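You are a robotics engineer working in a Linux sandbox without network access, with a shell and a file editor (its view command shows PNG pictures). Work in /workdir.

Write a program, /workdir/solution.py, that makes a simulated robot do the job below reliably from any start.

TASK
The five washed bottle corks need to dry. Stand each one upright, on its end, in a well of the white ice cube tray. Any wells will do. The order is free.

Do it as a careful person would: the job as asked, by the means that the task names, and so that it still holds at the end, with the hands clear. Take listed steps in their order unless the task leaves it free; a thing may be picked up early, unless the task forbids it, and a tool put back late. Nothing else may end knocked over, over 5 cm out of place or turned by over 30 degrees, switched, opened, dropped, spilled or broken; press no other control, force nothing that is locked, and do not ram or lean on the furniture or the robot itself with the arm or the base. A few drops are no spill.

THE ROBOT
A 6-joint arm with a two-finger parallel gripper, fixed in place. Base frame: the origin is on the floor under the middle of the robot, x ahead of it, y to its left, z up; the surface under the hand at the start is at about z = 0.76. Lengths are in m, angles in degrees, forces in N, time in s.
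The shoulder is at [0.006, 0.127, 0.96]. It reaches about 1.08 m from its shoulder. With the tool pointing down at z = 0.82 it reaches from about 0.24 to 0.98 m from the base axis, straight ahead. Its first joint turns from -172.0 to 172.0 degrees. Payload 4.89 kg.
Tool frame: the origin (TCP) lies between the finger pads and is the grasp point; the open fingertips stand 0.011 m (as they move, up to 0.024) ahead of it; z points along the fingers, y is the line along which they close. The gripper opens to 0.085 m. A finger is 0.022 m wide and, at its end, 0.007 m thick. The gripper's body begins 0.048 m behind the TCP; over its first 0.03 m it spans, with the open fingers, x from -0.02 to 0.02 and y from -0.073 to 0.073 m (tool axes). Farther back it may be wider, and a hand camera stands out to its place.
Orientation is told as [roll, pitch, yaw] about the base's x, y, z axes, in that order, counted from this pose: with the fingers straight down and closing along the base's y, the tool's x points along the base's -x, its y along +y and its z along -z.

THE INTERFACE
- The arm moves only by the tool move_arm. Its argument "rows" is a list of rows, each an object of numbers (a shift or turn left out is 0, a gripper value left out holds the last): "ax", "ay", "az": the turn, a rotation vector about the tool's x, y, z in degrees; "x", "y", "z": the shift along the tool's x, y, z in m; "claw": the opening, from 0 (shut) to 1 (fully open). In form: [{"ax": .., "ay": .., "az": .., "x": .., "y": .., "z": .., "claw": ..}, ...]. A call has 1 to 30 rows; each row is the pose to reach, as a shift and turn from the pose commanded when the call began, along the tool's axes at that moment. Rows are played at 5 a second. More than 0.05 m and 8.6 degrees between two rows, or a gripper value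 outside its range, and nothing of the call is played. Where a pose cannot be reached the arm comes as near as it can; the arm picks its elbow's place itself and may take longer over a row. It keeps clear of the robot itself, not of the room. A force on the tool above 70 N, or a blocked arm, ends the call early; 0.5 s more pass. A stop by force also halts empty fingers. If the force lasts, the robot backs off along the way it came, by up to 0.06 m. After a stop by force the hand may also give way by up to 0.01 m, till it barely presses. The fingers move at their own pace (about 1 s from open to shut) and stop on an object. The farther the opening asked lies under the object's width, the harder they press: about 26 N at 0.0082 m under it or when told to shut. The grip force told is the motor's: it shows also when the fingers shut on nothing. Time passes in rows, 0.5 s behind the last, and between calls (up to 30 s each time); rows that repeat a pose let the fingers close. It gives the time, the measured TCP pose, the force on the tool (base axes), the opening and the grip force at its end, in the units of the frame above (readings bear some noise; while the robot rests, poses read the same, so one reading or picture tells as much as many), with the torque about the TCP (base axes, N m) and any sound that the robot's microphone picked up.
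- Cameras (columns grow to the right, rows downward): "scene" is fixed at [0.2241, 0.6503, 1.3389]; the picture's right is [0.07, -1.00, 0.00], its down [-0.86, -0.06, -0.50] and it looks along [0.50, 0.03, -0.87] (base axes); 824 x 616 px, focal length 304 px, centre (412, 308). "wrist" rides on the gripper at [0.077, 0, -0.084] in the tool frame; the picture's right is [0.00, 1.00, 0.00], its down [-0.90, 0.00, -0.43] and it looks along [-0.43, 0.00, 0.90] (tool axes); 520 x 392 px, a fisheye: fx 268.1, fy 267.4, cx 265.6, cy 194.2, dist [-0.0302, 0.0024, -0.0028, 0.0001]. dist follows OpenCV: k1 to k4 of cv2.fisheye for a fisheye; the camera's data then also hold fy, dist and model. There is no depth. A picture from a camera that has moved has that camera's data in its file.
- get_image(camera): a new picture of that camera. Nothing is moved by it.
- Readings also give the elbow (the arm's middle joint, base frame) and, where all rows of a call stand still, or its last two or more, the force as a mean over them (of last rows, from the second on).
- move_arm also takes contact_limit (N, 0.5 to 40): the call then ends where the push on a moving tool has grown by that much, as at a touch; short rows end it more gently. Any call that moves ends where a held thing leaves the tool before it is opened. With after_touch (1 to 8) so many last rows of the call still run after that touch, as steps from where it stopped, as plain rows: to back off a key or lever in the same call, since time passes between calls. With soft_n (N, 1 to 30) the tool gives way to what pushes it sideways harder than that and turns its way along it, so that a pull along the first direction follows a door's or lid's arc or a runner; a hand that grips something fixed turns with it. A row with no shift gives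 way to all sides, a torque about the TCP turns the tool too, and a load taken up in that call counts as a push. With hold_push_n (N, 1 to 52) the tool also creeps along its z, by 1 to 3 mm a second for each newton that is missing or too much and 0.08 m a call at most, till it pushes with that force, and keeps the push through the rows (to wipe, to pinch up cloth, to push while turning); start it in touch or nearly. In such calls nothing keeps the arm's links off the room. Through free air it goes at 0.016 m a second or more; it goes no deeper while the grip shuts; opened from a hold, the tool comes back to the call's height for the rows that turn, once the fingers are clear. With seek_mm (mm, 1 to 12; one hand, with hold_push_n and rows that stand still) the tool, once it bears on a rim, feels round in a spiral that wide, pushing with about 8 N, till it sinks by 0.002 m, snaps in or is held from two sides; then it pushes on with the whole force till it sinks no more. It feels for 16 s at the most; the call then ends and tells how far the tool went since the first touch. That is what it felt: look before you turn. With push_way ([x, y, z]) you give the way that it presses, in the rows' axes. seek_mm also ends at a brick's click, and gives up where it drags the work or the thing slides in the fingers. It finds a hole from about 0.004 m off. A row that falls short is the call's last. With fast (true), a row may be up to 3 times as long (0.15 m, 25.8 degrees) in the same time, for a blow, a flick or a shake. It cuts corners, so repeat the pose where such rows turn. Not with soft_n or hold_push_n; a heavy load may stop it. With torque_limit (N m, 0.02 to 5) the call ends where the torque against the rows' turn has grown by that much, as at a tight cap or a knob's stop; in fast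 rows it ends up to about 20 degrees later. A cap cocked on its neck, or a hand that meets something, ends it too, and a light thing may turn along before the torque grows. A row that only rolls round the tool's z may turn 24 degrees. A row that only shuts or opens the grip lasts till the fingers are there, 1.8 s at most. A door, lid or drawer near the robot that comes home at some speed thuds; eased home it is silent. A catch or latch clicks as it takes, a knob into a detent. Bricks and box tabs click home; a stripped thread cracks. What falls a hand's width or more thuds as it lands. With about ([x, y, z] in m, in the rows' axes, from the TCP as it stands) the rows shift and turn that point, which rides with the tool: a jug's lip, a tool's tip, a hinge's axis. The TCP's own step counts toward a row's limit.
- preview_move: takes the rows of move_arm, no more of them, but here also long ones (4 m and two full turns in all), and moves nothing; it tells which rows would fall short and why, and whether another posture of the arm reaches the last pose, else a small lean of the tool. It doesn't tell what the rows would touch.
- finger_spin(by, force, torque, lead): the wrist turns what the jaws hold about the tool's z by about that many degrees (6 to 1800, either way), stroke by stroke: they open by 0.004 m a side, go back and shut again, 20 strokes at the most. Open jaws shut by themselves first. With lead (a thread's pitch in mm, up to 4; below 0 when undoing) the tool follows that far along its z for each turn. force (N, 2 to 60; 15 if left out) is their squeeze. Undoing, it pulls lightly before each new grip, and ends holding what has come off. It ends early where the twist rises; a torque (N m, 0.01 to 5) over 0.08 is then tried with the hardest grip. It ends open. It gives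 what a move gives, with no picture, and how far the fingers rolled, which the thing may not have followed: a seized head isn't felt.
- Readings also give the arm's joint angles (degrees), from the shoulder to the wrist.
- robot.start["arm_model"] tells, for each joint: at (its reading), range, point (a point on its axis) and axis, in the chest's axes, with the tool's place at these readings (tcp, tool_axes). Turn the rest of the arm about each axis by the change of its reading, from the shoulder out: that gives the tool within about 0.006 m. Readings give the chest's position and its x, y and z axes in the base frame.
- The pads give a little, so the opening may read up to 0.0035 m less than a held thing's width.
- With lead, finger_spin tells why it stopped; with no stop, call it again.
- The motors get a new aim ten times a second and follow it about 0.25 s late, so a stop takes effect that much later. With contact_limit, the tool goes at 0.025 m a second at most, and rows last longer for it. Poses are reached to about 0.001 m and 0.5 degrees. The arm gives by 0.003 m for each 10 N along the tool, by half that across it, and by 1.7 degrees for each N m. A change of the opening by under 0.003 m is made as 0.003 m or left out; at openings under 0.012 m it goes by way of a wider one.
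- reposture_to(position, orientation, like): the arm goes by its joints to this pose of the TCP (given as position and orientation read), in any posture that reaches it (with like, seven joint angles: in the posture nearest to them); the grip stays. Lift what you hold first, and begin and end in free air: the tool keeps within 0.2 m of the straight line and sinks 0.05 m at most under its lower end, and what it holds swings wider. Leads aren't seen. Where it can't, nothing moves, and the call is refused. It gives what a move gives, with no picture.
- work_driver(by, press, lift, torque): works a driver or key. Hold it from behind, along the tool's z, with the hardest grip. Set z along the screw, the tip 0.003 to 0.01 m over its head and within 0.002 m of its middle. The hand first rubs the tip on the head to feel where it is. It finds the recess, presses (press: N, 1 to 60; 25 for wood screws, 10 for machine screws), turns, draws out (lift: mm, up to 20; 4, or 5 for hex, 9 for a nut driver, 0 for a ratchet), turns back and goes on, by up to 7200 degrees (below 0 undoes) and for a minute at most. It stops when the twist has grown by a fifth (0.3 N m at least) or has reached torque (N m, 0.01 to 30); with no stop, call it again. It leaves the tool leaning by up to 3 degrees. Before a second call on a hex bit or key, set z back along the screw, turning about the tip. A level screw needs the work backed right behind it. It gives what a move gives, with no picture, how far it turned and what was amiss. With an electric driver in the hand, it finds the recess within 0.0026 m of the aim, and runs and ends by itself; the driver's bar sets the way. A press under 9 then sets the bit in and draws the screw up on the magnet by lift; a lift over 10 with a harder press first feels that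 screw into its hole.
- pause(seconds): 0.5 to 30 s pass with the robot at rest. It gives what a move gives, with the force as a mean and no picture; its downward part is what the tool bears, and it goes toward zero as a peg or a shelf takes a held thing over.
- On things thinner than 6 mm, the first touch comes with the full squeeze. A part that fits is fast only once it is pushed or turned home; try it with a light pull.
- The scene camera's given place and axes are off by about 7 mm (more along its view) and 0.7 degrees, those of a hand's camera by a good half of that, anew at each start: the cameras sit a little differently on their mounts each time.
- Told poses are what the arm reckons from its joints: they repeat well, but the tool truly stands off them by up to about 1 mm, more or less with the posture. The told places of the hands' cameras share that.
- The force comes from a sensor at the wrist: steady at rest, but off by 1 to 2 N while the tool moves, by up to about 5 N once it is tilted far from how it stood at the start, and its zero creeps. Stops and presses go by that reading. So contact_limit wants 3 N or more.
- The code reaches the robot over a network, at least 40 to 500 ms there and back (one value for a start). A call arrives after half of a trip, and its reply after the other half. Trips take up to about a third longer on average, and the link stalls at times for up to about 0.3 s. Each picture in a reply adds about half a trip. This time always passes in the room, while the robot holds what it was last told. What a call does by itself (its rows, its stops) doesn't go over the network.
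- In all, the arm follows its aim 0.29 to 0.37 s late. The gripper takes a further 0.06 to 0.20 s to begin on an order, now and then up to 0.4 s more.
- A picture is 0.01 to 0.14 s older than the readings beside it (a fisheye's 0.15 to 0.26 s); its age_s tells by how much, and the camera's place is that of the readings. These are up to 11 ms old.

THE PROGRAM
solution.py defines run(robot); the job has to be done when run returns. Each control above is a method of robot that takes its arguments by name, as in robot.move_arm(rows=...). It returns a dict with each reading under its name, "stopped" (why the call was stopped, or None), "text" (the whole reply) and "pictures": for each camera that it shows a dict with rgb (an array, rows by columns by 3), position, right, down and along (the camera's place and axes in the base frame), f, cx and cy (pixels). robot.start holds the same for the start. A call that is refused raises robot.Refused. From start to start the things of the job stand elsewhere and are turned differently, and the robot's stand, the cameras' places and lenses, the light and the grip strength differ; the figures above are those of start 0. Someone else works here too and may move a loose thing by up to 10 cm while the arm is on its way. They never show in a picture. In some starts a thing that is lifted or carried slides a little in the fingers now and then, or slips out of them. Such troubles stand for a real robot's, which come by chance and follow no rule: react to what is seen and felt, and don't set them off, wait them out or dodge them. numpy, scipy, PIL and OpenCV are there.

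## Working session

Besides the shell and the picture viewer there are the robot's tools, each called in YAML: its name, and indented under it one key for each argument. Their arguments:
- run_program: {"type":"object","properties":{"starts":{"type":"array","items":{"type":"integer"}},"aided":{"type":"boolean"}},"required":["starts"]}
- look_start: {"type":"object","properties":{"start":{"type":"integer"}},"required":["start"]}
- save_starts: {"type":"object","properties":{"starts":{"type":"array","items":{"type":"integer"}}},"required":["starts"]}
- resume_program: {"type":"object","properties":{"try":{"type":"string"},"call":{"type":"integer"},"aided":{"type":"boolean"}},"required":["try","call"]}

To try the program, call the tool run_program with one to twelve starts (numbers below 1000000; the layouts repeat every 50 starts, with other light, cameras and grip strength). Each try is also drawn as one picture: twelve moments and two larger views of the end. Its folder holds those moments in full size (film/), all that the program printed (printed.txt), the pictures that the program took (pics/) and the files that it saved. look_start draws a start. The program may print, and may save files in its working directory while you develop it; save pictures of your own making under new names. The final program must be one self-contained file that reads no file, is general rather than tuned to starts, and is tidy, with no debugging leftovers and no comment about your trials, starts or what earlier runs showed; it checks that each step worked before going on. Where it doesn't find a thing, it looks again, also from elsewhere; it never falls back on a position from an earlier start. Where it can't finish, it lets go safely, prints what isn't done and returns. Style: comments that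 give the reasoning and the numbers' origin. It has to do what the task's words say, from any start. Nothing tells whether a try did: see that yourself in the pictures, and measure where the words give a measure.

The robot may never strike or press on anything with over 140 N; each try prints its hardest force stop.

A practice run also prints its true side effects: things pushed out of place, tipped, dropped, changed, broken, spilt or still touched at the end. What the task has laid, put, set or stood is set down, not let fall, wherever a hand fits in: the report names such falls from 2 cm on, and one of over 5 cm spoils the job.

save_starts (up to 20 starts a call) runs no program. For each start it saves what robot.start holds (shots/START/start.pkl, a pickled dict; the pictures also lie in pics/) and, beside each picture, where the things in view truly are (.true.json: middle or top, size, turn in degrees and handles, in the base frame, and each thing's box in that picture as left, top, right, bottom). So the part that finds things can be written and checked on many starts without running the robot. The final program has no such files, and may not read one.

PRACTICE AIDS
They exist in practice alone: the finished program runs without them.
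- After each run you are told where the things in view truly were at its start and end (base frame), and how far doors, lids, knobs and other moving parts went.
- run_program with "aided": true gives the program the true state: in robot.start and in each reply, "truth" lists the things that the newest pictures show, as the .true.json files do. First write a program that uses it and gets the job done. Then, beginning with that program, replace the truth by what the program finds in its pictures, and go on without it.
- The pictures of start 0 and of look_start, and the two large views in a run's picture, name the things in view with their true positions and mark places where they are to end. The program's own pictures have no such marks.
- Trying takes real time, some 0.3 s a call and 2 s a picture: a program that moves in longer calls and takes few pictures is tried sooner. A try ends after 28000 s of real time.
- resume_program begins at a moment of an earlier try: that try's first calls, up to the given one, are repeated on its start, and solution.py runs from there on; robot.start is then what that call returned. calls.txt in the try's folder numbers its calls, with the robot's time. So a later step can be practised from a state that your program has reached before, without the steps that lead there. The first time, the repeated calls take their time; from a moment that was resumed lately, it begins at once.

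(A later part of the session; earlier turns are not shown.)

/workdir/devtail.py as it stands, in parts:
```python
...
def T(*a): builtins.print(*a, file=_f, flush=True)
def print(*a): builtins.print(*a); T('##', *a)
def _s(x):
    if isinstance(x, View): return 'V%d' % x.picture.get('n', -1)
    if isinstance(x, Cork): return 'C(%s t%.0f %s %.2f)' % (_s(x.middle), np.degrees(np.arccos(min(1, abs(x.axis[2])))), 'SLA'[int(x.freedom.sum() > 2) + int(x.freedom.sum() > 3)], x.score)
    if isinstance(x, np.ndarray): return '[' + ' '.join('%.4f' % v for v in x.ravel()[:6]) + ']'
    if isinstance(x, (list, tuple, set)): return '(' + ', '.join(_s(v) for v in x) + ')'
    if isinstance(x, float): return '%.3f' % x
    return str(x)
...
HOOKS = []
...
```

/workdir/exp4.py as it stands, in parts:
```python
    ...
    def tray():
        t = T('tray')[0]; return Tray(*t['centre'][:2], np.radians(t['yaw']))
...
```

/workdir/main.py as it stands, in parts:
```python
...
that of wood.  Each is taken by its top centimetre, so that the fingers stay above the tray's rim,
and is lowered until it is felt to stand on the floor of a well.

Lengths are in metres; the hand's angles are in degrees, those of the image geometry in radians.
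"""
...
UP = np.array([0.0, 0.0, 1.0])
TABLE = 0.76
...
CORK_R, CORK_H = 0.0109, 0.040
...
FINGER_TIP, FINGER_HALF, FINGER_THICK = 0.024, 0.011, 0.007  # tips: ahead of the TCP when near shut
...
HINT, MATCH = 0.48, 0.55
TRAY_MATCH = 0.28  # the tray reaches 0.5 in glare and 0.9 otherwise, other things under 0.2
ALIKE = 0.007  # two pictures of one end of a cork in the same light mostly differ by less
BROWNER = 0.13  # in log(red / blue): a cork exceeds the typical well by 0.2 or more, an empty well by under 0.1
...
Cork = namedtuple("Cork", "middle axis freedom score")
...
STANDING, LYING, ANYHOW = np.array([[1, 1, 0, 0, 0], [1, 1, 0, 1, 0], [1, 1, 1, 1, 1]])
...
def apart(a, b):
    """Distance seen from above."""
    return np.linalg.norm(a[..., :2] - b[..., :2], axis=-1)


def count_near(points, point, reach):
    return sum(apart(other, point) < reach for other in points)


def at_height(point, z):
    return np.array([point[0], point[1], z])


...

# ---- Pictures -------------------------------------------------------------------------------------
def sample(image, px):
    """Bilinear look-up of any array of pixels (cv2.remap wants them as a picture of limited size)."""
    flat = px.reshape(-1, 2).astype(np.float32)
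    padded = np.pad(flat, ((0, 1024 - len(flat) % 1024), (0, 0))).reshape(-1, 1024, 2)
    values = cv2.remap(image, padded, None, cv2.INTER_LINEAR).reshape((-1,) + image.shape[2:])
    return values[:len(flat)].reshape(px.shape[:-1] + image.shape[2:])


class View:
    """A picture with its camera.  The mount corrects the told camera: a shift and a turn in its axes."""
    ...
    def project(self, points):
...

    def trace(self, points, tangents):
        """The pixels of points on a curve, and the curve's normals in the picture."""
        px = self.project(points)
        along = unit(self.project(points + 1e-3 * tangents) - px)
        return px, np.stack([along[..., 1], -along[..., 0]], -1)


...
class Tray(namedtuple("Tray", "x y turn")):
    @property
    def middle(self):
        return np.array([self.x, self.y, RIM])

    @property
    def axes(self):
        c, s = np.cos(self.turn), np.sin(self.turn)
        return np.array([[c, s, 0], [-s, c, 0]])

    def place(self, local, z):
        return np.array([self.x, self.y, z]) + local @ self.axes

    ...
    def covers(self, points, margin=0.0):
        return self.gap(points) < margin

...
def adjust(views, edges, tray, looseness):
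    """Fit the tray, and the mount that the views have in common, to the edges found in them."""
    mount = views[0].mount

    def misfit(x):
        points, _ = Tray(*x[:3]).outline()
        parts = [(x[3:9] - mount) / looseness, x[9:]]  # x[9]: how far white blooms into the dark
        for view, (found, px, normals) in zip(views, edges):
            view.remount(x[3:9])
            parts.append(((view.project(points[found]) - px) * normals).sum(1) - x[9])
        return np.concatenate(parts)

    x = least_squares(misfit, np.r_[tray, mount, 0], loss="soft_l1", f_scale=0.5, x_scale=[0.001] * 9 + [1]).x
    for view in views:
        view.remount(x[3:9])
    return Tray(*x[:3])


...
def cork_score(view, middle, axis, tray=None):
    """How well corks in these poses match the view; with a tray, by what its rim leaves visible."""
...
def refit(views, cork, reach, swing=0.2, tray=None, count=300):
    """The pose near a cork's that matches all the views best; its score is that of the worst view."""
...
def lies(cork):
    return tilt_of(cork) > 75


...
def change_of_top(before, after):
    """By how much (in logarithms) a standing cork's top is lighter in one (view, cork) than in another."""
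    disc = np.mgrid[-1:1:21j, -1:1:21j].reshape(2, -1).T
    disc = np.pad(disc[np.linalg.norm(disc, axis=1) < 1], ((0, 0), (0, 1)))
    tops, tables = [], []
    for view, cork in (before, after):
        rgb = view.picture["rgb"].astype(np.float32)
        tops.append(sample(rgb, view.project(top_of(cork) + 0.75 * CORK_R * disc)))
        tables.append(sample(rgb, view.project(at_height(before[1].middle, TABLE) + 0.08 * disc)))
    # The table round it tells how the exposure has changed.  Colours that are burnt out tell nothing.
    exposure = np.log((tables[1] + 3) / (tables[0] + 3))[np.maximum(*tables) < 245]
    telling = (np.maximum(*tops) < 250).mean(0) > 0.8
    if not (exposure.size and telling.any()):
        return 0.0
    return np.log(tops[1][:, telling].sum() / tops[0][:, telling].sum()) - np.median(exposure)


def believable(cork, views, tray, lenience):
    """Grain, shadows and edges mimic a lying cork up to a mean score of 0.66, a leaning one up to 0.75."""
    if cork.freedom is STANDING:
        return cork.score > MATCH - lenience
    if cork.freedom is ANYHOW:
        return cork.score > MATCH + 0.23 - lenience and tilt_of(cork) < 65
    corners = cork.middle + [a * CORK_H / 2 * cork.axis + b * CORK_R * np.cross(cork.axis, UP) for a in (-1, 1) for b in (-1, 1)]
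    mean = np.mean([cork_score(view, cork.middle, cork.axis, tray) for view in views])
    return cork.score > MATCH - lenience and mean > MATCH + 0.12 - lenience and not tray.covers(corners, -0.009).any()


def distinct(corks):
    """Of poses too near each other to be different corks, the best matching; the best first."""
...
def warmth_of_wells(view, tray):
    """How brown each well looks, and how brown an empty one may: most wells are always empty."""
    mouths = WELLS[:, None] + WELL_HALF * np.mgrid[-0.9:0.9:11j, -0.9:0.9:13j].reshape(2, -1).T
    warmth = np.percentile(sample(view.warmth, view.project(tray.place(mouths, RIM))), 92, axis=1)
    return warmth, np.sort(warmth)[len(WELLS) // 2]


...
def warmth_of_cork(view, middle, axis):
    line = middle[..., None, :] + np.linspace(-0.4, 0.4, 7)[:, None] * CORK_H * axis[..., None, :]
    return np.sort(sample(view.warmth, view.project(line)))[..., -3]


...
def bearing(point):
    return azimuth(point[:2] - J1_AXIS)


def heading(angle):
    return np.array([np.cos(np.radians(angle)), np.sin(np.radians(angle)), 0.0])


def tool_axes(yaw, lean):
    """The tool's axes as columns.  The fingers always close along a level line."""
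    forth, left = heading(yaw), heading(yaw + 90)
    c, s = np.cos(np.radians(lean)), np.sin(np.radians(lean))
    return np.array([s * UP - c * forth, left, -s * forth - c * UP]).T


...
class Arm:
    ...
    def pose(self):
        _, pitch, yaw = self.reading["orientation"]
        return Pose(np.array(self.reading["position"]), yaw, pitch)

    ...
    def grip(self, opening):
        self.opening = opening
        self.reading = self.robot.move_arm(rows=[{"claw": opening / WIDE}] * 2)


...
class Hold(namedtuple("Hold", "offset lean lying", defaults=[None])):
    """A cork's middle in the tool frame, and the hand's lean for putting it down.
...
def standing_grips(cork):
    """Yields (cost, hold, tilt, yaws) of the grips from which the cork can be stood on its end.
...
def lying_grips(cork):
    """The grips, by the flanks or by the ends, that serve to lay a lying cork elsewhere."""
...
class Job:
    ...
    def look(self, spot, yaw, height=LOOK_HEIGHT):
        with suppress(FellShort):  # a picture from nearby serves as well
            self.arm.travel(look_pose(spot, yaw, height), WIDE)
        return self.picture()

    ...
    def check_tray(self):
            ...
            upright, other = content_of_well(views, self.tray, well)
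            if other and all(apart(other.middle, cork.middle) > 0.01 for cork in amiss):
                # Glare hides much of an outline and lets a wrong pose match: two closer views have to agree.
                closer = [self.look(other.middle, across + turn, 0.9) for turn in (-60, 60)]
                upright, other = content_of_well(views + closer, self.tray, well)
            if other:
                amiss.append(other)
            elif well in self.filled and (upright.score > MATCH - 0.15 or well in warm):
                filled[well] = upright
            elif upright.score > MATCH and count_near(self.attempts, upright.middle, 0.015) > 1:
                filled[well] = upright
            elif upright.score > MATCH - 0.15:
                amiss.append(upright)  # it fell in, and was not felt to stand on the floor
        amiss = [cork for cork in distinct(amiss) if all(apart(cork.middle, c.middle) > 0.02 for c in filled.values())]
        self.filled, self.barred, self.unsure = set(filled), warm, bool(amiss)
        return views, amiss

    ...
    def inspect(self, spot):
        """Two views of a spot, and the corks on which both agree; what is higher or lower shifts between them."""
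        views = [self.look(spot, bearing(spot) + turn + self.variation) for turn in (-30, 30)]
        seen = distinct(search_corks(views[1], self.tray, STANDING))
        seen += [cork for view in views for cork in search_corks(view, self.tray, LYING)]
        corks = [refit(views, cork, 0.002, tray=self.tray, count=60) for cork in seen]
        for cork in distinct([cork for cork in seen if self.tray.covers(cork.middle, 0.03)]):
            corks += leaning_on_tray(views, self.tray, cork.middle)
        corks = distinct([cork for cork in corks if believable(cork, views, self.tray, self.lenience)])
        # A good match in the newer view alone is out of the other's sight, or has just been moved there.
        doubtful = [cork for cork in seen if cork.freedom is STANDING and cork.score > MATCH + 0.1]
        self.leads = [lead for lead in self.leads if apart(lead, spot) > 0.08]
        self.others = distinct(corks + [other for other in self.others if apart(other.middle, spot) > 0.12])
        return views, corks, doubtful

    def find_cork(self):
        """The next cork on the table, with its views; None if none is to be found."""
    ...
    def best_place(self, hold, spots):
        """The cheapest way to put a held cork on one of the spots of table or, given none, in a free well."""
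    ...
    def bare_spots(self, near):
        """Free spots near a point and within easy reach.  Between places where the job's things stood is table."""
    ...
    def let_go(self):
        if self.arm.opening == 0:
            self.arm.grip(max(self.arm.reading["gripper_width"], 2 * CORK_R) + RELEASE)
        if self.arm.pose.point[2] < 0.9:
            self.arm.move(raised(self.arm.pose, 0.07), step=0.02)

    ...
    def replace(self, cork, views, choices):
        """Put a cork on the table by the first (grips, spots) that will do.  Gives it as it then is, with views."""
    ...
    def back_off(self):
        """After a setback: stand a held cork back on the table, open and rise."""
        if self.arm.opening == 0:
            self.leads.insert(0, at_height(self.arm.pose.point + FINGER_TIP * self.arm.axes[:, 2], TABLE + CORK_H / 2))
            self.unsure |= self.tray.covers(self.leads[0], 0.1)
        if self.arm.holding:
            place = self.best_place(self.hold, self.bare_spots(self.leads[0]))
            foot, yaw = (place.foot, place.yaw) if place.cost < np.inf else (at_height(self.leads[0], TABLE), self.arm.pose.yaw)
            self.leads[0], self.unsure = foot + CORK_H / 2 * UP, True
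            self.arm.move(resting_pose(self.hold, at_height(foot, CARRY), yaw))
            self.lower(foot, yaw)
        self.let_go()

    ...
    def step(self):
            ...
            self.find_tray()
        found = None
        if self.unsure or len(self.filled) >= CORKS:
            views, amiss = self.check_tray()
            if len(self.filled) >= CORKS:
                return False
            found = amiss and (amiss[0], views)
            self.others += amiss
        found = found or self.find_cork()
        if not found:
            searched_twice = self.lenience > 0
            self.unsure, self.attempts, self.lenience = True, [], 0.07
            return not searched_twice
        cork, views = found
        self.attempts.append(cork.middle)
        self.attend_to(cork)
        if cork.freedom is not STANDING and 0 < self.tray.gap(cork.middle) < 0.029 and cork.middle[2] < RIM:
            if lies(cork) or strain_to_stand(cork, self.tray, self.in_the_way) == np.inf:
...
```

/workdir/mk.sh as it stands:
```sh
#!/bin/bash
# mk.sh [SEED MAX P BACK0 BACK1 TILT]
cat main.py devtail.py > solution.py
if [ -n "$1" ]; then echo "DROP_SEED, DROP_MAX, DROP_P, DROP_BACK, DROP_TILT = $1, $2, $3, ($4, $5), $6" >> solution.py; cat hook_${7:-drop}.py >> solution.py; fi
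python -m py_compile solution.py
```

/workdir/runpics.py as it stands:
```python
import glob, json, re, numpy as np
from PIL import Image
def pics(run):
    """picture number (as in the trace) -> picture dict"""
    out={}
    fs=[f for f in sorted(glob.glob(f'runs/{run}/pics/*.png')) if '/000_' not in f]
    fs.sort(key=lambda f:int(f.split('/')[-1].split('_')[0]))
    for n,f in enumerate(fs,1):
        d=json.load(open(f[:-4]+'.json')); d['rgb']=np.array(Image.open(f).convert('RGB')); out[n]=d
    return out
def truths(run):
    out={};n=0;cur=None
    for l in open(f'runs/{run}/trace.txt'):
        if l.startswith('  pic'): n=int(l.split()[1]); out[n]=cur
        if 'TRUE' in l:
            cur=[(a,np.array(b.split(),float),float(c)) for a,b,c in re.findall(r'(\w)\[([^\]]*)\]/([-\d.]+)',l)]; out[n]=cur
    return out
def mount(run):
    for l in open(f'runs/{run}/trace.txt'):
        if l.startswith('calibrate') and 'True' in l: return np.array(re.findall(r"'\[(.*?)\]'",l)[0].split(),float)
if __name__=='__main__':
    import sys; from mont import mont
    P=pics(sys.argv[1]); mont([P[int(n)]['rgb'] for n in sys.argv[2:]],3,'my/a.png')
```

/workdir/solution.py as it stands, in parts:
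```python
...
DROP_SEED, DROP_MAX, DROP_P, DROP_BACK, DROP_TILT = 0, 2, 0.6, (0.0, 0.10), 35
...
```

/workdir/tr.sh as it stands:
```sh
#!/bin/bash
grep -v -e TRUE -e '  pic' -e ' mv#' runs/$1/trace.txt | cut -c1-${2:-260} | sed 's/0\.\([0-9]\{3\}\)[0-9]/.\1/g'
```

View /workdir/my/a.png

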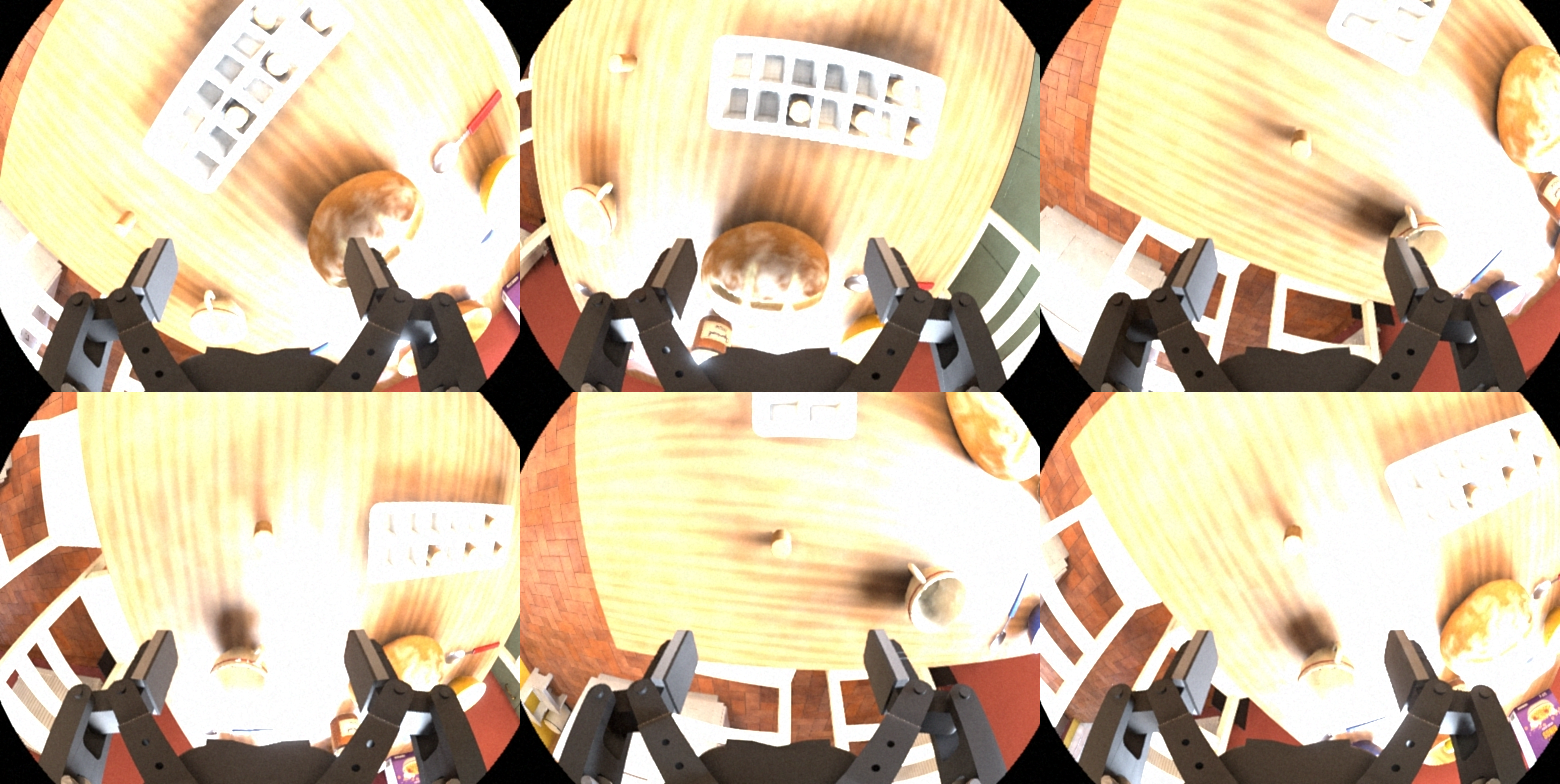

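```bash
cd /workdir && cat > x1.py <<'EOF'
import sys, glob, re, numpy as np
from main import *
from runpics import *
rows=[]
for run in sys.argv[1:]:
    run=run.split('/')[-1]
    P=pics(run); TR=truths(run); m=mount(run)
    for l in open(f'runs/{run}/trace.txt'):
        if not l.startswith('inspect'): continue
        spot=np.array(re.findall(r'\[(.*?)\]',l)[0].split(),float)
        ns=[int(x) for x in re.findall(r'V(\d+)',l)[:2]]
        for n in ns:
            near=[t for t in (TR[n] or []) if t[0]=='c' and t[2]==0 and abs(t[1][2]-.78)<.002 and apart(t[1],spot)<0.05]
            if not near: continue
            v=View(P[n],m)
            c=refit([v],Cork(near[0][1],UP,STANDING,0),0.001,count=60)
            g=np.mgrid[-1:1:15j,-1:1:15j].reshape(2,-1).T; g=np.pad(g,((0,0),(0,1)))
            px=v.project(spot+0.04*g)
            ub=sample(v.unburnt,px).mean()
            rgb=sample(P[n]['rgb'].astype(np.float32),px)
            rows.append((c.score,1-ub,(rgb[:,1]>245).mean(),np.median(rgb[:,2]),run,n))
rows.sort()
for r in rows[:25]: print('%.2f burnt %.2f green %.2f blue %.0f'%r[:4],r[4],r[5])
print(len(rows))
for r in sorted(rows,key=lambda r:-r[1])[:25]: print('  %.2f burnt %.2f green %.2f blue %.0f'%r[:4],r[4],r[5])
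EOF
python x1.py runs/025_* runs/024_* runs/023_*
```

```text
0.49 burnt 0.54 green 0.89 blue 252 025_start29 102
0.49 burnt 0.39 green 0.87 blue 238 025_start29 77
0.52 burnt 0.38 green 0.86 blue 234 025_start29 126
0.52 burnt 0.40 green 0.88 blue 239 025_start29 59
0.52 burnt 0.41 green 0.84 blue 241 025_start29 94
0.61 burnt 0.00 green 0.00 blue 62 024_start85 39
0.61 burnt 0.00 green 0.36 blue 173 025_start29 58
0.63 burnt 0.00 green 0.00 blue 80 025_start2 15
0.63 burnt 0.00 green 0.00 blue 66 023_start73 14
0.63 burnt 0.00 green 0.00 blue 124 024_start33 15
0.65 burnt 0.00 green 0.00 blue 60 023_start66 29
0.65 burnt 0.00 green 0.00 blue 57 024_start85 32
0.65 burnt 0.00 green 0.00 blue 121 023_start64 9
0.66 burnt 0.00 green 0.00 blue 111 024_start33 9
0.66 burnt 0.01 green 0.63 blue 192 025_start29 93
0.66 burnt 0.00 green 0.00 blue 105 023_start64 35
0.66 burnt 0.00 green 0.00 blue 54 024_start85 31
0.66 burnt 0.00 green 0.00 blue 99 024_start87 21
0.66 burnt 0.00 green 0.00 blue 91 025_start36 61
0.67 burnt 0.00 green 0.00 blue 63 023_start65 27
0.67 burnt 0.00 green 0.00 blue 57 024_start83 15
0.67 burnt 0.00 green 0.00 blue 66 024_start80 27
0.67 burnt 0.00 green 0.00 blue 56 023_start77 20
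0.67 burnt 0.08 green 0.74 blue 207 025_start29 48
0.67 burnt 0.00 green 0.49 blue 179 025_start29 125
340
  0.49 burnt 0.54 green 0.89 blue 252 025_start29 102
  0.52 burnt 0.41 green 0.84 blue 241 025_start29 94
  0.52 burnt 0.40 green 0.88 blue 239 025_start29 59
  0.49 burnt 0.39 green 0.87 blue 238 025_start29 77
  0.52 burnt 0.38 green 0.86 blue 234 025_start29 126
  0.71 burnt 0.15 green 0.30 blue 160 025_start29 28
  0.84 burnt 0.14 green 0.21 blue 143 025_start29 27
  0.67 burnt 0.08 green 0.74 blue 207 025_start29 48
  0.73 burnt 0.07 green 0.67 blue 199 025_start29 42
  0.70 burnt 0.06 green 0.75 blue 208 025_start29 20
  0.70 burnt 0.04 green 0.62 blue 196 025_start29 9
  0.73 burnt 0.03 green 0.52 blue 194 025_start29 34
  0.79 burnt 0.03 green 0.54 blue 185 025_start29 33
  0.66 burnt 0.01 green 0.63 blue 192 025_start29 93
  0.67 burnt 0.00 green 0.49 blue 179 025_start29 125
  0.61 burnt 0.00 green 0.00 blue 62 024_start85 39
  0.61 burnt 0.00 green 0.36 blue 173 025_start29 58
  0.63 burnt 0.00 green 0.00 blue 80 025_start2 15
  0.63 burnt 0.00 green 0.00 blue 66 023_start73 14
  0.63 burnt 0.00 green 0.00 blue 124 024_start33 15
  0.65 burnt 0.00 green 0.00 blue 60 023_start66 29
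  0.65 burnt 0.00 green 0.00 blue 57 024_start85 32
  0.65 burnt 0.00 green 0.00 blue 121 023_start64 9
  0.66 burnt 0.00 green 0.00 blue 111 024_start33 9
  0.66 burnt 0.00 green 0.00 blue 105 023_start64 35
```

```bash
cd /workdir && for r in 024_start33 023_start73 023_start74 024_start39; do echo == $r; ./tr.sh $r 230 | grep '^inspect\|^##\|^check'; done
```

```text
== 024_start33
inspect ([.438 .370 .780]) -> ((V8, V9), (C([.442 .368 .780] t0 S 0.75), C([.417 .411 .780] t0 S 0.65)), (C([.442 .368 .780] t0 S 0.75), C([.416 .410 .780] t0 S 0.67)))  3.7s
inspect ([.417 .411 .780]) -> ((V14, V15), (C([.323 .512 .780] t0 S 0.82)), (C([.323 .511 .780] t0 S 0.87)))  3.2s
inspect ([.323 .512 .780]) -> ((V16, V17), (C([.322 .512 .780] t0 S 0.73), C([.416 .410 .780] t0 S 0.65)), (C([.417 .410 .780] t0 S 0.76), C([.323 .512 .780] t0 S 0.76)))  3.1s
inspect ([.416 .410 .780]) -> ((V22, V23), (C([.418 .411 .780] t0 S 0.61)), (C([.418 .409 .780] t0 S 0.69)))  3.3s
inspect ([.161 .478 .780]) -> ((V29, V30), (), ())  3.5s
inspect ([.820 .623 .780]) -> ((V31, V32), (C([.829 .621 .780] t0 S 0.75)), (C([.829 .621 .780] t0 S 0.76)))  2.8s
inspect ([.161 .478 .780]) -> ((V38, V39), (), ())  3.8s
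inspect ([.154 .457 .780]) -> ((V40, V41), (), ())  3.9s
inspect ([.107 .379 .780]) -> ((V42, V43), (), ())  3.8s
inspect ([.363 .707 .780]) -> ((V44, V45), (), ())  3.2s
inspect ([.288 .533 .780]) -> ((V46, V47), (), ())  3.3s
inspect ([.438 .882 .780]) -> ((V48, V49), (), ())  3.4s
inspect ([.595 .553 .780]) -> ((V50, V51), (C([.755 .416 .780] t0 S 0.71)), (C([.755 .416 .780] t0 S 0.73)))  2.9s
inspect ([.755 .416 .780]) -> ((V52, V53), (C([.755 .417 .780] t0 S 0.74)), (C([.755 .417 .780] t0 S 0.82)))  2.9s
check_tray () -> ((V58, V59), ()) {1, 7, 8, 11, 12} 1.5s
## All five corks stand upright in wells of the tray.
== 023_start73
inspect ([.441 .438 .780]) -> ((V8, V9), (C([.437 .438 .780] t0 S 0.73), C([.592 .472 .780] t0 S 0.71)), (C([.234 .464 .780] t0 S 0.83), C([.593 .472 .780] t0 S 0.80), C([.637 .477 .780] t0 S 0.
inspect ([.592 .472 .780]) -> ((V14, V15), (C([.592 .472 .780] t0 S 0.75), C([.639 .477 .780] t0 S 0.63)), (C([.591 .473 .780] t0 S 0.76), C([.638 .477 .780] t0 S 0.72)))  3.1s
inspect ([.234 .464 .780]) -> ((V20, V21), (C([.233 .466 .780] t0 S 0.74)), (C([.233 .466 .780] t0 S 0.75)))  2.7s
## Setback: the cork slipped out of the fingers.
check_tray () -> ((V24, V25), ()) {1, 5} 0.3s
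inspect ([.460 .590 .780]) -> ((V26, V27), (C([.380 .546 .780] t0 S 0.84)), (C([.380 .545 .780] t0 S 0.89), C([.638 .477 .780] t0 S 0.65)))  2.5s
inspect ([.639 .477 .780]) -> ((V28, V29), (C([.638 .476 .780] t0 S 0.69)), (C([.380 .544 .780] t0 S 0.81), C([.638 .477 .780] t0 S 0.76)))  3.6s
inspect ([.380 .546 .780]) -> ((V34, V35), (C([.379 .546 .780] t0 S 0.73)), (C([.380 .546 .780] t0 S 0.73)))  2.6s
inspect ([.464 .829 .780]) -> ((V41, V42), (), ())  3.6s
inspect ([.643 .353 .780]) -> ((V43, V44), (), ())  2.9s
inspect ([.420 .841 .780]) -> ((V45, V46), (), ())  3.0s
inspect ([.634 -.626 .780]) -> ((V47, V48), (), ())  3.1s
inspect ([1.0673 .439 .780]) -> ((V49, V50), (), ())  2.3s
inspect ([.543 .599 .780]) -> ((V51, V52), (), ())  2.8s
inspect ([.662 .747 .780]) -> ((V53, V54), (), (C([.835 .579 .780] t0 S 0.66)))  3.9s
inspect ([.835 .579 .780]) -> ((V55, V56), (C([.834 .578 .780] t0 S 0.69)), (C([.833 .578 .780] t0 S 0.74)))  2.8s
check_tray () -> ((V61, V62), ()) {1, 2, 5, 6, 11} 0.4s
## All five corks stand upright in wells of the tray.
== 023_start74
inspect ([.475 .348 .780]) -> ((V8, V9), (C([.479 .354 .780] t0 S 0.76)), (C([.479 .355 .780] t0 S 0.77)))  2.7s
inspect ([.529 .433 .780]) -> ((V15, V16), (C([.531 .440 .780] t0 S 0.76), C([.293 .617 .770] t90 L 0.64), C([.681 .408 .780] t0 S 0.60)), (C([.531 .439 .780] t0 S 0.79), C([.681 .408 .780] t0 S
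inspect ([.293 .617 .770]) -> ((V17, V18), (), ())  3.1s
inspect ([.531 .440 .780]) -> ((V19, V20), (C([.530 .439 .780] t0 S 0.80), C([.681 .408 .780] t0 S 0.56)), (C([.530 .440 .780] t0 S 0.82), C([.681 .407 .780] t0 S 0.68)))  3.1s
inspect ([.681 .408 .780]) -> ((V25, V26), (C([.683 .407 .780] t0 S 0.73)), (C([.683 .407 .780] t0 S 0.77)))  2.5s
inspect ([.603 .801 .780]) -> ((V32, V33), (), ())  3.0s
inspect ([.566 .582 .780]) -> ((V34, V35), (C([.662 .608 .780] t0 S 0.74), C([.711 .594 .780] t0 S 0.72)), (C([.662 .608 .780] t0 S 0.82), C([.711 .593 .780] t0 S 0.79)))  3.2s
inspect ([.662 .608 .780]) -> ((V36, V37), (C([.663 .608 .780] t0 S 0.78), C([.712 .594 .780] t0 S 0.73)), (C([.713 .594 .780] t0 S 0.85), C([.663 .608 .780] t0 S 0.82)))  2.6s
inspect ([.712 .594 .780]) -> ((V42, V43), (C([.712 .594 .780] t0 S 0.79)), (C([.712 .594 .780] t0 S 0.82)))  3.0s
check_tray () -> ((V48, V49), ()) {4, 7, 8, 11, 12} 0.4s
## All five corks stand upright in wells of the tray.
== 024_start39
inspect ([.527 .377 .780]) -> ((V8, V9), (C([.525 .379 .780] t0 S 0.78)), (C([.525 .379 .780] t0 S 0.78)))  3.6s
## Setback: a cork is not where it was.
inspect ([.525 .379 .780]) -> ((V12, V13), (C([.458 .409 .780] t0 S 0.80)), (C([.459 .410 .780] t0 S 0.84)))  3.1s
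inspect ([.458 .409 .780]) -> ((V14, V15), (C([.458 .410 .780] t0 S 0.76)), (C([.224 .474 .780] t0 S 0.84), C([.458 .410 .780] t0 S 0.79)))  2.9s
inspect ([.224 .474 .780]) -> ((V20, V21), (C([.225 .475 .780] t0 S 0.70)), (C([.225 .474 .780] t0 S 0.70)))  3.2s
inspect ([.434 .676 .780]) -> ((V27, V28), (C([.435 .680 .780] t0 S 0.75)), (C([.436 .680 .780] t0 S 0.75)))  2.8s
inspect ([.823 .477 .780]) -> ((V34, V35), (C([.825 .477 .780] t0 S 0.74)), (C([.825 .477 .780] t0 S 0.74)))  3.1s
inspect ([.763 -.018 .780]) -> ((V41, V42), (), ())  3.9s
inspect ([1.1238 .398 .780]) -> ((V43, V44), (), ())  2.7s
inspect ([.568 .577 .780]) -> ((V45, V46), (), ())  2.9s
inspect ([.694 .720 .780]) -> ((V47, V48), (C([.854 .674 .780] t0 S 0.72)), (C([.854 .674 .780] t0 S 0.75)))  3.0s
inspect ([.854 .674 .780]) -> ((V49, V50), (C([.855 .674 .780] t0 S 0.76)), (C([.855 .675 .780] t0 S 0.76)))  3.0s
check_tray () -> ((V55, V56), ()) {1, 7, 8, 11, 12} 2.1s
## All five corks stand upright in wells of the tray.
```

```bash
cd /workdir && cp main.py my/main_v4.py && python - <<'EOF'
s=open('main.py').read()
def rep(a,b,n=1):
    global s
    assert s.count(a)==n,(a,s.count(a))
    s=s.replace(a,b)
rep('''and is lowered until it is felt to stand on the floor of a well.

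Lengths''','''and is lowered until it is felt to stand on the floor of a well.  A cork that has been moved is
looked for again; one that has fallen is picked up where it lies and turned upright by the wrist.

Lengths''')
rep('''# ---- Pictures -------------------------------------------------------------------------------------
def sample''','''# ---- Pictures -------------------------------------------------------------------------------------
# Points all over a level disc of radius 1.
DISC = np.array([(x, y, 0) for x, y in product(np.linspace(-1, 1, 21), repeat=2) if np.hypot(x, y) < 1])


def sample''')
rep('''    def trace(self, points, tangents):''','''    def glare(self, spot):
        """The share of a spot's surroundings that is burnt out to white."""
        return 1 - sample(self.unburnt, self.project(spot + 0.045 * DISC)).mean()

    def trace(self, points, tangents):''')
rep('''    disc = np.mgrid[-1:1:21j, -1:1:21j].reshape(2, -1).T
    disc = np.pad(disc[np.linalg.norm(disc, axis=1) < 1], ((0, 0), (0, 1)))
''','')
rep("0.75 * CORK_R * disc","0.75 * CORK_R * DISC"); rep("0.08 * disc","0.08 * DISC")
rep('''    @property
    def variation(self):''','''    def look_twice(self, spot):
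        """Views of a spot from two sides.  Where the table mirrors a lamp a cork's top is lost, so try others."""
        views = []
        for turn in (-30, 30, -85, 85):
            views.append(self.look(spot, bearing(spot) + turn + self.variation))
            clearest = sorted(views, key=lambda view: view.glare(spot))[:2]
            if len(clearest) == 2 and clearest[1].glare(spot) < GLARE:
                break
        return [view for view in views if view in clearest]

    @property
    def variation(self):''')
rep('''        views = [self.look(spot, bearing(spot) + turn + self.variation) for turn in (-30, 30)]
''','''        views = self.look_twice(spot)
''')
rep('''ALIKE = 0.007''','''GLARE = 0.2  # with more than this share of its surroundings burnt out, a cork matches no better than grain
ALIKE = 0.007''')
rep('''        if self.arm.opening == 0:
            self.arm.grip(max(''','''        if self.arm.opening < 2 * CORK_R:
            self.arm.grip(max(''')
rep('''    corners = cork.middle + [a * CORK_H / 2 * cork.axis + b * CORK_R * np.cross(cork.axis, UP) for a in (-1, 1) for b in (-1, 1)]
    mean = np.mean([cork_score(view, cork.middle, cork.axis, tray) for view in views])
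    return cork.score > MATCH - lenience and mean > MATCH + 0.12 - lenience and not tray.covers(corners, -0.009).any()
''','''    halves = np.array([CORK_H / 2 * cork.axis, CORK_R * np.cross(cork.axis, UP)])
    corners = cork.middle + np.array(list(product((-1, 1), repeat=2))) @ halves
    mean = np.mean([cork_score(view, cork.middle, cork.axis, tray) for view in views])
    return min(cork.score, mean - 0.12) > MATCH - lenience and not tray.covers(corners, -0.009).any()
''')
open('main.py','w').write(s)
EOF
awk 'length>118{print FILENAME":"FNR": "length": "$0}' main.py; python -m pyflakes main.py 2>&1 | head; python -m pycodestyle --max-line-length=120 main.py 2>&1 | head
```

```text
main.py:460: 121:     brown = np.all([warmth_of_cork(view, middles, axes) > warmth_of_wells(view, tray)[1] + BROWNER for view in views], 0)
main.py:577: 119:         return Rotation.from_euler("xyz", self.reading["orientation"], degrees=True).as_matrix() @ np.diag([-1, 1, -1])
main.py:612: 124:             steps = [np.r_[axes.T @ (p - point), Rotation.from_matrix(axes.T @ a).as_rotvec(degrees=True)] for p, a in part]
main.py:902: 119:         amiss = [cork for cork in distinct(amiss) if all(apart(cork.middle, c.middle) > 0.02 for c in filled.values())]
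main.py:1064: 120:             self.hold = Hold(self.hold.offset + (x[0] * frame[0] + x[2] * UP) @ axes, self.hold.lean - np.degrees(x[3]))
main.py:1212: 119:             self.leads.insert(0, at_height(self.arm.pose.point + FINGER_TIP * self.arm.axes[:, 2], TABLE + CORK_H / 2))
main.py:1216: 128:             foot, yaw = (place.foot, place.yaw) if place.cost < np.inf else (at_height(self.leads[0], TABLE), self.arm.pose.yaw)
main.py:1269: 120:             self.replace(cork, views, [(standing_grips(cork), spots), (lying_grips(cork) if lies(cork) else [], spots)])
python3.13: No module named pyflakes
python3.13: No module named pycodestyle
```

```bash
cd /workdir && python - <<'EOF'
s=open('main.py').read()
def rep(a,b,n=1):
    global s
    assert s.count(a)==n,(a,s.count(a))
    s=s.replace(a,b)
rep('''    brown = np.all([warmth_of_cork(view, middles, axes) > warmth_of_wells(view, tray)[1] + BROWNER for view in views], 0)
    middles, axes = middles[brown], axes[brown]
''','''    for view in views:
        brown = warmth_of_cork(view, middles, axes) > warmth_of_wells(view, tray)[1] + BROWNER
        middles, axes = middles[brown], axes[brown]
''')
rep('''        return Rotation.from_euler("xyz", self.reading["orientation"], degrees=True).as_matrix() @ np.diag([-1, 1, -1])
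''','''        turn = Rotation.from_euler("xyz", self.reading["orientation"], degrees=True)
        return turn.as_matrix() @ tool_axes(0, 0)
''')
rep('''            steps = [np.r_[axes.T @ (p - point), Rotation.from_matrix(axes.T @ a).as_rotvec(degrees=True)] for p, a in part]
''','''            steps = [np.r_[axes.T @ (p - point), Rotation.from_matrix(axes.T @ a).as_rotvec(degrees=True)]
                     for p, a in part]
''')
rep('''        amiss = [cork for cork in distinct(amiss) if all(apart(cork.middle, c.middle) > 0.02 for c in filled.values())]
''','''        amiss = [cork for cork in distinct(amiss) if not count_near(filled.values(), cork.middle, 0.02)]
''')
rep("                filled[well] = upright\n","                filled[well] = upright.middle\n",2)
rep('''            self.hold = Hold(self.hold.offset + (x[0] * frame[0] + x[2] * UP) @ axes, self.hold.lean - np.degrees(x[3]))
''','''            slide = (x[0] * frame[0] + x[2] * UP) @ axes
            self.hold = Hold(self.hold.offset + slide, self.hold.lean - np.degrees(x[3]))
''')
rep('''            self.leads.insert(0, at_height(self.arm.pose.point + FINGER_TIP * self.arm.axes[:, 2], TABLE + CORK_H / 2))
''','''            tips = self.arm.pose.point + FINGER_TIP * self.arm.axes[:, 2]
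            self.leads.insert(0, at_height(tips, TABLE + CORK_H / 2))
''')
rep('''            place = self.best_place(self.hold, self.bare_spots(self.leads[0]))
            foot, yaw = (place.foot, place.yaw) if place.cost < np.inf else (at_height(self.leads[0], TABLE), self.arm.pose.yaw)
''','''            cost, foot, yaw, _ = self.best_place(self.hold, self.bare_spots(self.leads[0]))
            if cost == np.inf:
                foot, yaw = at_height(self.leads[0], TABLE), self.arm.pose.yaw
''')
rep('''            self.replace(cork, views, [(standing_grips(cork), spots), (lying_grips(cork) if lies(cork) else [], spots)])
''','''            kinds = [standing_grips, lying_grips] if lies(cork) else [standing_grips]
            self.replace(cork, views, [(grips(cork), spots) for grips in kinds])
''')
rep('''        found = found or self.find_cork()
''','''        found = found or self.find_cork()
''')
rep('''            elif upright.score > MATCH and count_near(self.attempts, upright.middle, 0.015) > 1:
                filled[well] = upright.middle
''','''            elif upright.score > MATCH and count_near(self.attempts, upright.middle, 0.015) > 1:
                filled[well] = upright.middle  # it looks right, and the hand has twice failed to improve on it
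''')
open('main.py','w').write(s)
EOF
awk 'length>118{print FILENAME":"FNR": "length": "$0}' main.py
python - <<'EOF'
import ast,collections,re
s=open('/workdir/main.py').read(); t=ast.parse(s)
names=[n.name for n in ast.walk(t) if isinstance(n,(ast.FunctionDef,ast.ClassDef))]+[x.id for n in t.body if isinstance(n,ast.Assign) for tt in n.targets for x in ast.walk(tt) if isinstance(x,ast.Name)]+[a.asname or a.name for n in t.body if isinstance(n,(ast.Import,ast.ImportFrom)) for a in n.names]
print([n for n in names if len(re.findall(r'\b'+n+r'\b',s))<2])
import numpy as np,main
print(main.tool_axes(0,0).round(3))
EOF
cat > hook_tray.py <<'EOF'

def tray_moves(p, j):
    """Practice only: put the program's belief of the tray out by up to 10 cm, as if the tray had been moved."""
    rng = np.random.default_rng(int(1e4 * abs(p.start['position'][0] + p.start['position'][1])) + DROP_SEED)
    state = {'n': 0}
    def shake():
        if state['n'] < DROP_MAX and rng.random() < DROP_P:
            state['n'] += 1
            d = heading(rng.uniform(0, 360)) * rng.uniform(*DROP_BACK)
            j.tray = Tray(j.tray.x + d[0], j.tray.y + d[1], j.tray.turn + np.radians(rng.uniform(-1, 1) * DROP_TILT))
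            T('SHAKE', _s(d))
    deliver, find = Job.deliver, Job.find_cork
    def deliver2(self, spots):
        shake(); return deliver(self, spots)
    def find2(self):
        shake(); return find(self)
    Job.deliver, Job.find_cork = deliver2, find2
HOOKS.append(tray_moves)
EOF
./mk.sh 0 3 0.35 0.03 0.10 30 tray
```

```text
[]
[[-1.  0. -0.]
 [ 0.  1. -0.]
 [ 0.  0. -1.]]
```

run_program:
  starts: [29,55,57,60,62,79]
  aided: true

```text
start 29: the program ran to its end; ended at 478 s after 187 calls; force stops 0; side effects: none; picture: runs/026_start29/film.png
truly, at the start (base frame, m): cork middle [0.761, 0.446, 0.78], turned -116.0 degrees; ice cube tray middle [0.419, 0.586, 0.776], turned 4.0 degrees; cork middle [0.668, 0.446, 0.78], turned 114.0 degrees; cork middle [0.68, 0.581, 0.78], turned 47.0 degrees; cork middle [0.271, 0.372, 0.78], turned 98.0 degrees; cork middle [0.473, 0.412, 0.78], turned 163.0 degrees
truly, at the end (base frame, m): cork middle [0.453, 0.61, 0.784], turned -90.0 degrees; ice cube tray middle [0.419, 0.586, 0.776], turned 4.0 degrees; cork middle [0.351, 0.558, 0.784], turned 139.0 degrees; cork middle [0.421, 0.563, 0.784], turned 71.0 degrees; cork middle [0.313, 0.599, 0.784], turned 59.0 degrees; cork middle [0.383, 0.605, 0.784], turned -173.0 degrees; round loaf middle [0.45, 0.85, 0.812], turned -90.0 degrees; spoon middle [0.22, 0.86, 0.764], turned 0.0 degrees; cider cup middle [0.723, 0.791, 0.789], turned -127.0 degrees; breakfast bowl middle [0.22, 0.98, 0.792], turned 23.0 degrees
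Setback: no place would take the cork.
Setback: a cork is not where it was.
All five corks stand upright in wells of the tray.

start 55: the program ran to its end; ended at 526 s after 192 calls; force stops 0; side effects: none; picture: runs/026_start55/film.png
truly, at the start (base frame, m): cork middle [0.683, 0.556, 0.78], turned -104.0 degrees; ice cube tray middle [0.425, 0.69, 0.776], turned -3.0 degrees; cork middle [0.843, 0.508, 0.78], turned 87.0 degrees; cork middle [0.535, 0.53, 0.78], turned -39.0 degrees; cork middle [0.193, 0.391, 0.78], turned 10.0 degrees; cork middle [0.194, 0.567, 0.78], turned -99.0 degrees
truly, at the end (base frame, m): cork middle [0.423, 0.668, 0.784], turned -88.0 degrees; ice cube tray middle [0.425, 0.69, 0.776], turned -4.0 degrees; cork middle [0.529, 0.66, 0.784], turned 123.0 degrees; cork middle [0.462, 0.71, 0.784], turned -22.0 degrees; cork middle [0.354, 0.672, 0.784], turned 16.0 degrees; cork middle [0.392, 0.714, 0.784], turned -103.0 degrees; round loaf middle [0.45, 0.9, 0.812], turned -90.0 degrees; spoon middle [0.22, 0.91, 0.764], turned 0.0 degrees; cider cup middle [0.723, 0.841, 0.789], turned -127.0 degrees; breakfast bowl middle [0.22, 1.03, 0.792], turned 23.0 degrees; jam jar middle [0.52, 1.09, 0.809], turned -24.0 degrees
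Setback: the hand cannot get at a cork beside the tray.
Setback: the hand cannot get at a cork beside the tray.
Setback: the hand cannot get at a cork beside the tray.
All five corks stand upright in wells of the tray.

start 57: the program ran to its end; ended at 381 s after 150 calls; force stops 0; side effects: none; picture: runs/026_start57/film.png
truly, at the start (base frame, m): cork middle [0.933, 0.338, 0.78], turned -110.0 degrees; ice cube tray middle [0.584, 0.659, 0.776], turned -167.0 degrees; cork middle [0.844, 0.505, 0.78], turned 44.0 degrees; cork middle [0.75, 0.378, 0.78], turned 178.0 degrees; cork middle [0.548, 0.416, 0.78], turned -39.0 degrees; cork middle [0.244, 0.606, 0.78], turned -33.0 degrees
truly, at the end (base frame, m): cork middle [0.615, 0.689, 0.784], turned -77.0 degrees; ice cube tray middle [0.584, 0.659, 0.776], turned -167.0 degrees; cork middle [0.589, 0.638, 0.784], turned 67.0 degrees; cork middle [0.52, 0.622, 0.784], turned -168.0 degrees; cork middle [0.546, 0.672, 0.784], turned -27.0 degrees; cork middle [0.477, 0.657, 0.784], turned -17.0 degrees; round loaf middle [0.55, 0.85, 0.812], turned -90.0 degrees; cider cup middle [0.823, 0.79, 0.789], turned -127.0 degrees; spoon middle [0.32, 0.86, 0.764], turned 0.0 degrees; jam jar middle [0.62, 1.04, 0.809], turned -24.0 degrees; breakfast bowl middle [0.32, 0.98, 0.792], turned 23.0 degrees
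Setback: a cork is not where it was.
All five corks stand upright in wells of the tray.

start 60: the program ran to its end; ended at 700 s after 263 calls; force stops 0; side effects: none; picture: runs/026_start60/film.png
truly, at the start (base frame, m): cork middle [0.893, 0.288, 0.78], turned -31.0 degrees; ice cube tray middle [0.484, 0.597, 0.776], turned 8.0 degrees; cork middle [0.733, 0.34, 0.78], turned 118.0 degrees; cork middle [0.67, 0.588, 0.78], turned -136.0 degrees; cork middle [0.49, 0.469, 0.78], turned -137.0 degrees; cork middle [0.478, 0.261, 0.78], turned -90.0 degrees
truly, at the end (base frame, m): cork middle [0.485, 0.575, 0.784], turned -6.0 degrees; ice cube tray middle [0.482, 0.598, 0.776], turned 6.0 degrees; cork middle [0.515, 0.624, 0.784], turned 144.0 degrees; cork middle [0.416, 0.568, 0.784], turned -129.0 degrees; cork middle [0.375, 0.608, 0.784], turned -120.0 degrees; cork middle [0.444, 0.616, 0.784], turned -48.0 degrees; round loaf middle [0.55, 0.8, 0.812], turned -90.0 degrees; spoon middle [0.32, 0.81, 0.764], turned 0.0 degrees; breakfast bowl middle [0.32, 0.93, 0.792], turned 23.0 degrees; cider cup middle [0.823, 0.74, 0.789], turned -127.0 degrees; jam jar middle [0.62, 0.99, 0.809], turned -24.0 degrees
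Setback: the fingers touched something beside a cork.
Setback: the fingers touched something beside a cork.
Setback: the fingers touched something beside a cork.
Setback: no place would take the cork.
All five corks stand upright in wells of the tray.

start 62: the program ran to its end; ended at 524 s after 198 calls; force stops 0; side effects: none; picture: runs/026_start62/film.png
truly, at the start (base frame, m): cork middle [0.596, 0.503, 0.78], turned -142.0 degrees; ice cube tray middle [0.365, 0.634, 0.776], turned 165.0 degrees; cork middle [0.746, 0.471, 0.78], turned -119.0 degrees; cork middle [0.658, 0.457, 0.78], turned 57.0 degrees; cork middle [0.56, 0.459, 0.78], turned -4.0 degrees; cork middle [0.354, 0.355, 0.78], turned 179.0 degrees
truly, at the end (base frame, m): cork middle [0.439, 0.637, 0.784], turned -137.0 degrees; ice cube tray middle [0.365, 0.634, 0.776], turned 165.0 degrees; cork middle [0.293, 0.63, 0.784], turned -110.0 degrees; cork middle [0.337, 0.664, 0.784], turned 92.0 degrees; cork middle [0.27, 0.683, 0.784], turned 31.0 degrees; cork middle [0.359, 0.612, 0.784], turned 150.0 degrees; round loaf middle [0.5, 0.85, 0.812], turned -90.0 degrees; spoon middle [0.27, 0.86, 0.764], turned 0.0 degrees; breakfast bowl middle [0.27, 0.98, 0.792], turned 23.0 degrees
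Setback: the hand cannot get at a cork beside the tray.
Setback: the hand cannot get at a cork beside the tray.
Setback: the fingers touched something beside a cork.
Setback: the fingers touched something beside a cork.
Setback: the hand cannot get at a cork beside the tray.
Setback: a cork is not where it was.
All five corks stand upright in wells of the tray.

start 79: the program ran to its end; ended at 993 s after 296 calls; force stops 0; side effects: none; picture: runs/026_start79/film.png
truly, at the start (base frame, m): cork middle [0.761, 0.446, 0.78], turned -116.0 degrees; ice cube tray middle [0.419, 0.586, 0.776], turned 4.0 degrees; cork middle [0.668, 0.446, 0.78], turned 114.0 degrees; cork middle [0.68, 0.581, 0.78], turned 47.0 degrees; cork middle [0.271, 0.372, 0.78], turned 98.0 degrees; cork middle [0.473, 0.412, 0.78], turned 163.0 degrees
truly, at the end (base frame, m): cork middle [0.453, 0.611, 0.784], turned -82.0 degrees; ice cube tray middle [0.42, 0.587, 0.776], turned 4.0 degrees; cork middle [0.351, 0.558, 0.784], turned 139.0 degrees; cork middle [0.421, 0.564, 0.784], turned 82.0 degrees; cork middle [0.382, 0.606, 0.784], turned 103.0 degrees; cork middle [0.312, 0.6, 0.784], turned -172.0 degrees; round loaf middle [0.45, 0.85, 0.812], turned -90.0 degrees; spoon middle [0.22, 0.86, 0.764], turned 0.0 degrees; cider cup middle [0.723, 0.791, 0.789], turned -127.0 degrees; breakfast bowl middle [0.22, 0.98, 0.792], turned 23.0 degrees
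Setback: the fingers touched something beside a cork.
Setback: the hand cannot get at a cork beside the tray.
Setback: the hand cannot get at a cork beside the tray.
Setback: the hand cannot get at a cork.
Setback: the hand cannot get at a cork.
Setback: a cork is not where it was.
Setback: the hand touched something on its way down.
Setback: the hand touched something on its way down.
Setback: the hand cannot get at a cork.
Setback: a cork is not where it was.
Setback: no place would take the cork.
All five corks stand upright in wells of the tray.
```

```bash
cd /workdir && for r in 026_start29 026_start60 026_start79; do echo == $r; ./tr.sh $r 200 | grep -B7 -A4 'no place would' | grep -v '^  well\|^anyhow'; done; python chk.py '026_*'
```

```text
== 026_start29
SHAKE [.045 -.022 .000]
inspect ([.263 .367 .780]) -> ((V8, V9), (C([.272 .373 .780] t0 S 0.67), C([.474 .412 .780] t0 S 0.65)), (C([.474 .412 .780] t0 S 0.72), C([.249 .256 .780] t0 S 0.71), C(
best_grip (C([.272 .373 .780] t0 S 0.67)) -> (([-.000 .000 .033], 0, None), 110, 0)  0.1s
  close (V8, V9, V10) C([.271 .373 .780] t0 S 0.66) 0.79
  close (V9, V10, V11) C([.271 .373 .780] t0 S 0.67) 0.76
see_hold (V12) -> None ([-.000 .000 .033], 0, None) 0.1s
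track_tray (V12) -> False ('(0.465, 0.564, 0.417)', '0.02') 0.3s
## Setback: no place would take the cork.
lower ([.319 .420 .760], 40) -> True  0.0s
back_off () -> None  0.1s
track_tray (V14) -> True ('(0.419, 0.586, 0.077)', '0.93') 0.3s
track_tray (V16) -> True ('(0.420, 0.586, 0.078)', '0.93') 0.3s
== 026_start60
inspect ([.592 .593 .770]) -> ((V47, V48), (C([.447 .614 .780] t0 S 0.74), C([.732 .342 .780] t0 S 0.69), C([.481 .623 .770] t90 L 0.60)), (C([.447 .614 .780] t0 S 0.74),
inspect ([.481 .623 .770]) -> ((V49, V50), (C([.447 .615 .780] t0 S 0.83), C([.420 .564 .780] t0 S 0.82), C([.376 .604 .780] t0 S 0.74)), (C([.420 .565 .780] t0 S 0.84), 
best_grip (C([.447 .615 .780] t0 S 0.83)) -> (([-.000 .000 .033], 0, None), 90, 0)  0.1s
  close (V49, V50, V51) C([.448 .615 .780] t0 S 0.82) 0.83
  close (V50, V51, V52) C([.448 .616 .780] t0 S 0.73) 0.73
see_hold (V53) -> None ([-.000 .000 .033], 0, None) 0.0s
track_tray (V53) -> False ('(0.494, 0.451, 0.534)', '-0.04') 0.2s
## Setback: no place would take the cork.
lower ([.483 .570 .760], 40) -> False  0.0s
back_off () -> None  0.1s
track_tray (V55) -> False ('(0.494, 0.451, 0.534)', '-0.02') 0.2s
calibrate () -> True ('(0.483, 0.598, 0.106)', '[.001 .001 .000 -.000 -.006 -.000]') 2.6s
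== 026_start79
inspect ([.527 .575 .770]) -> ((V63, V65), (C([.679 .583 .780] t0 S 0.71)), (C([.678 .583 .780] t0 S 0.74)))  4.2s
inspect ([.667 .446 .780]) -> ((V66, V67), (C([.667 .447 .780] t0 S 0.77), C([.760 .447 .780] t0 S 0.70)), (C([.667 .447 .780] t0 S 0.78), C([.760 .447 .780] t0 S 0.74)))
best_grip (C([.667 .447 .780] t0 S 0.77)) -> (([-.000 .000 .033], 0, None), 50, 0)  0.2s
  close (V66, V67, V68) C([.667 .446 .780] t0 S 0.74) 0.74
  close (V67, V68, V69) C([.667 .446 .780] t0 S 0.74) 0.80
see_hold (V70) -> None ([-.000 .000 .033], 0, None) 0.0s
track_tray (V70) -> False ('(0.474, 0.470, -0.231)', '-0.01') 0.2s
## Setback: no place would take the cork.
lower ([.371 .392 .760], 40) -> True  0.0s
back_off () -> None  0.1s
track_tray (V72) -> False ('(0.474, 0.470, -0.231)', '0.00') 0.2s
calibrate () -> True ('(0.419, 0.586, 0.080)', '[.003 -.003 .000 -.000 .002 .002]') 2.5s
026_start29 [0, 0, 0, 0, 0, -127] close 0.63 verify 0.66 track 0.02 Fmax 2 insp 9 short 0 lum 213 burnt 0.26 lowerFail 0
026_start55 [0, 0, 0, 0, 0, -127] close 0.71 verify 0.82 track 0.90 Fmax 2 insp 13 short 0 lum 124 burnt 0.01 lowerFail 0
026_start57 [0, 0, 0, 0, 0, -127] close 0.70 verify 0.79 track 0.82 Fmax 2 insp 7 short 0 lum 123 burnt 0.00 lowerFail 0
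026_start60 [0, 0, 0, 0, 0, -127] close 0.68 verify 0.81 track -0.04 Fmax 3 insp 17 short 0 lum 112 burnt 0.00 lowerFail 1
026_start62 [0, 0, 0, 0, 0] close 0.69 verify 0.82 track 0.87 Fmax 2 insp 16 short 0 lum 118 burnt 0.00 lowerFail 0
026_start79 [0, 0, 0, 0, 0, -127] close 0.60 verify 0.83 track -0.01 Fmax 2 insp 18 short 0 lum 156 burnt 0.12 lowerFail 0
```

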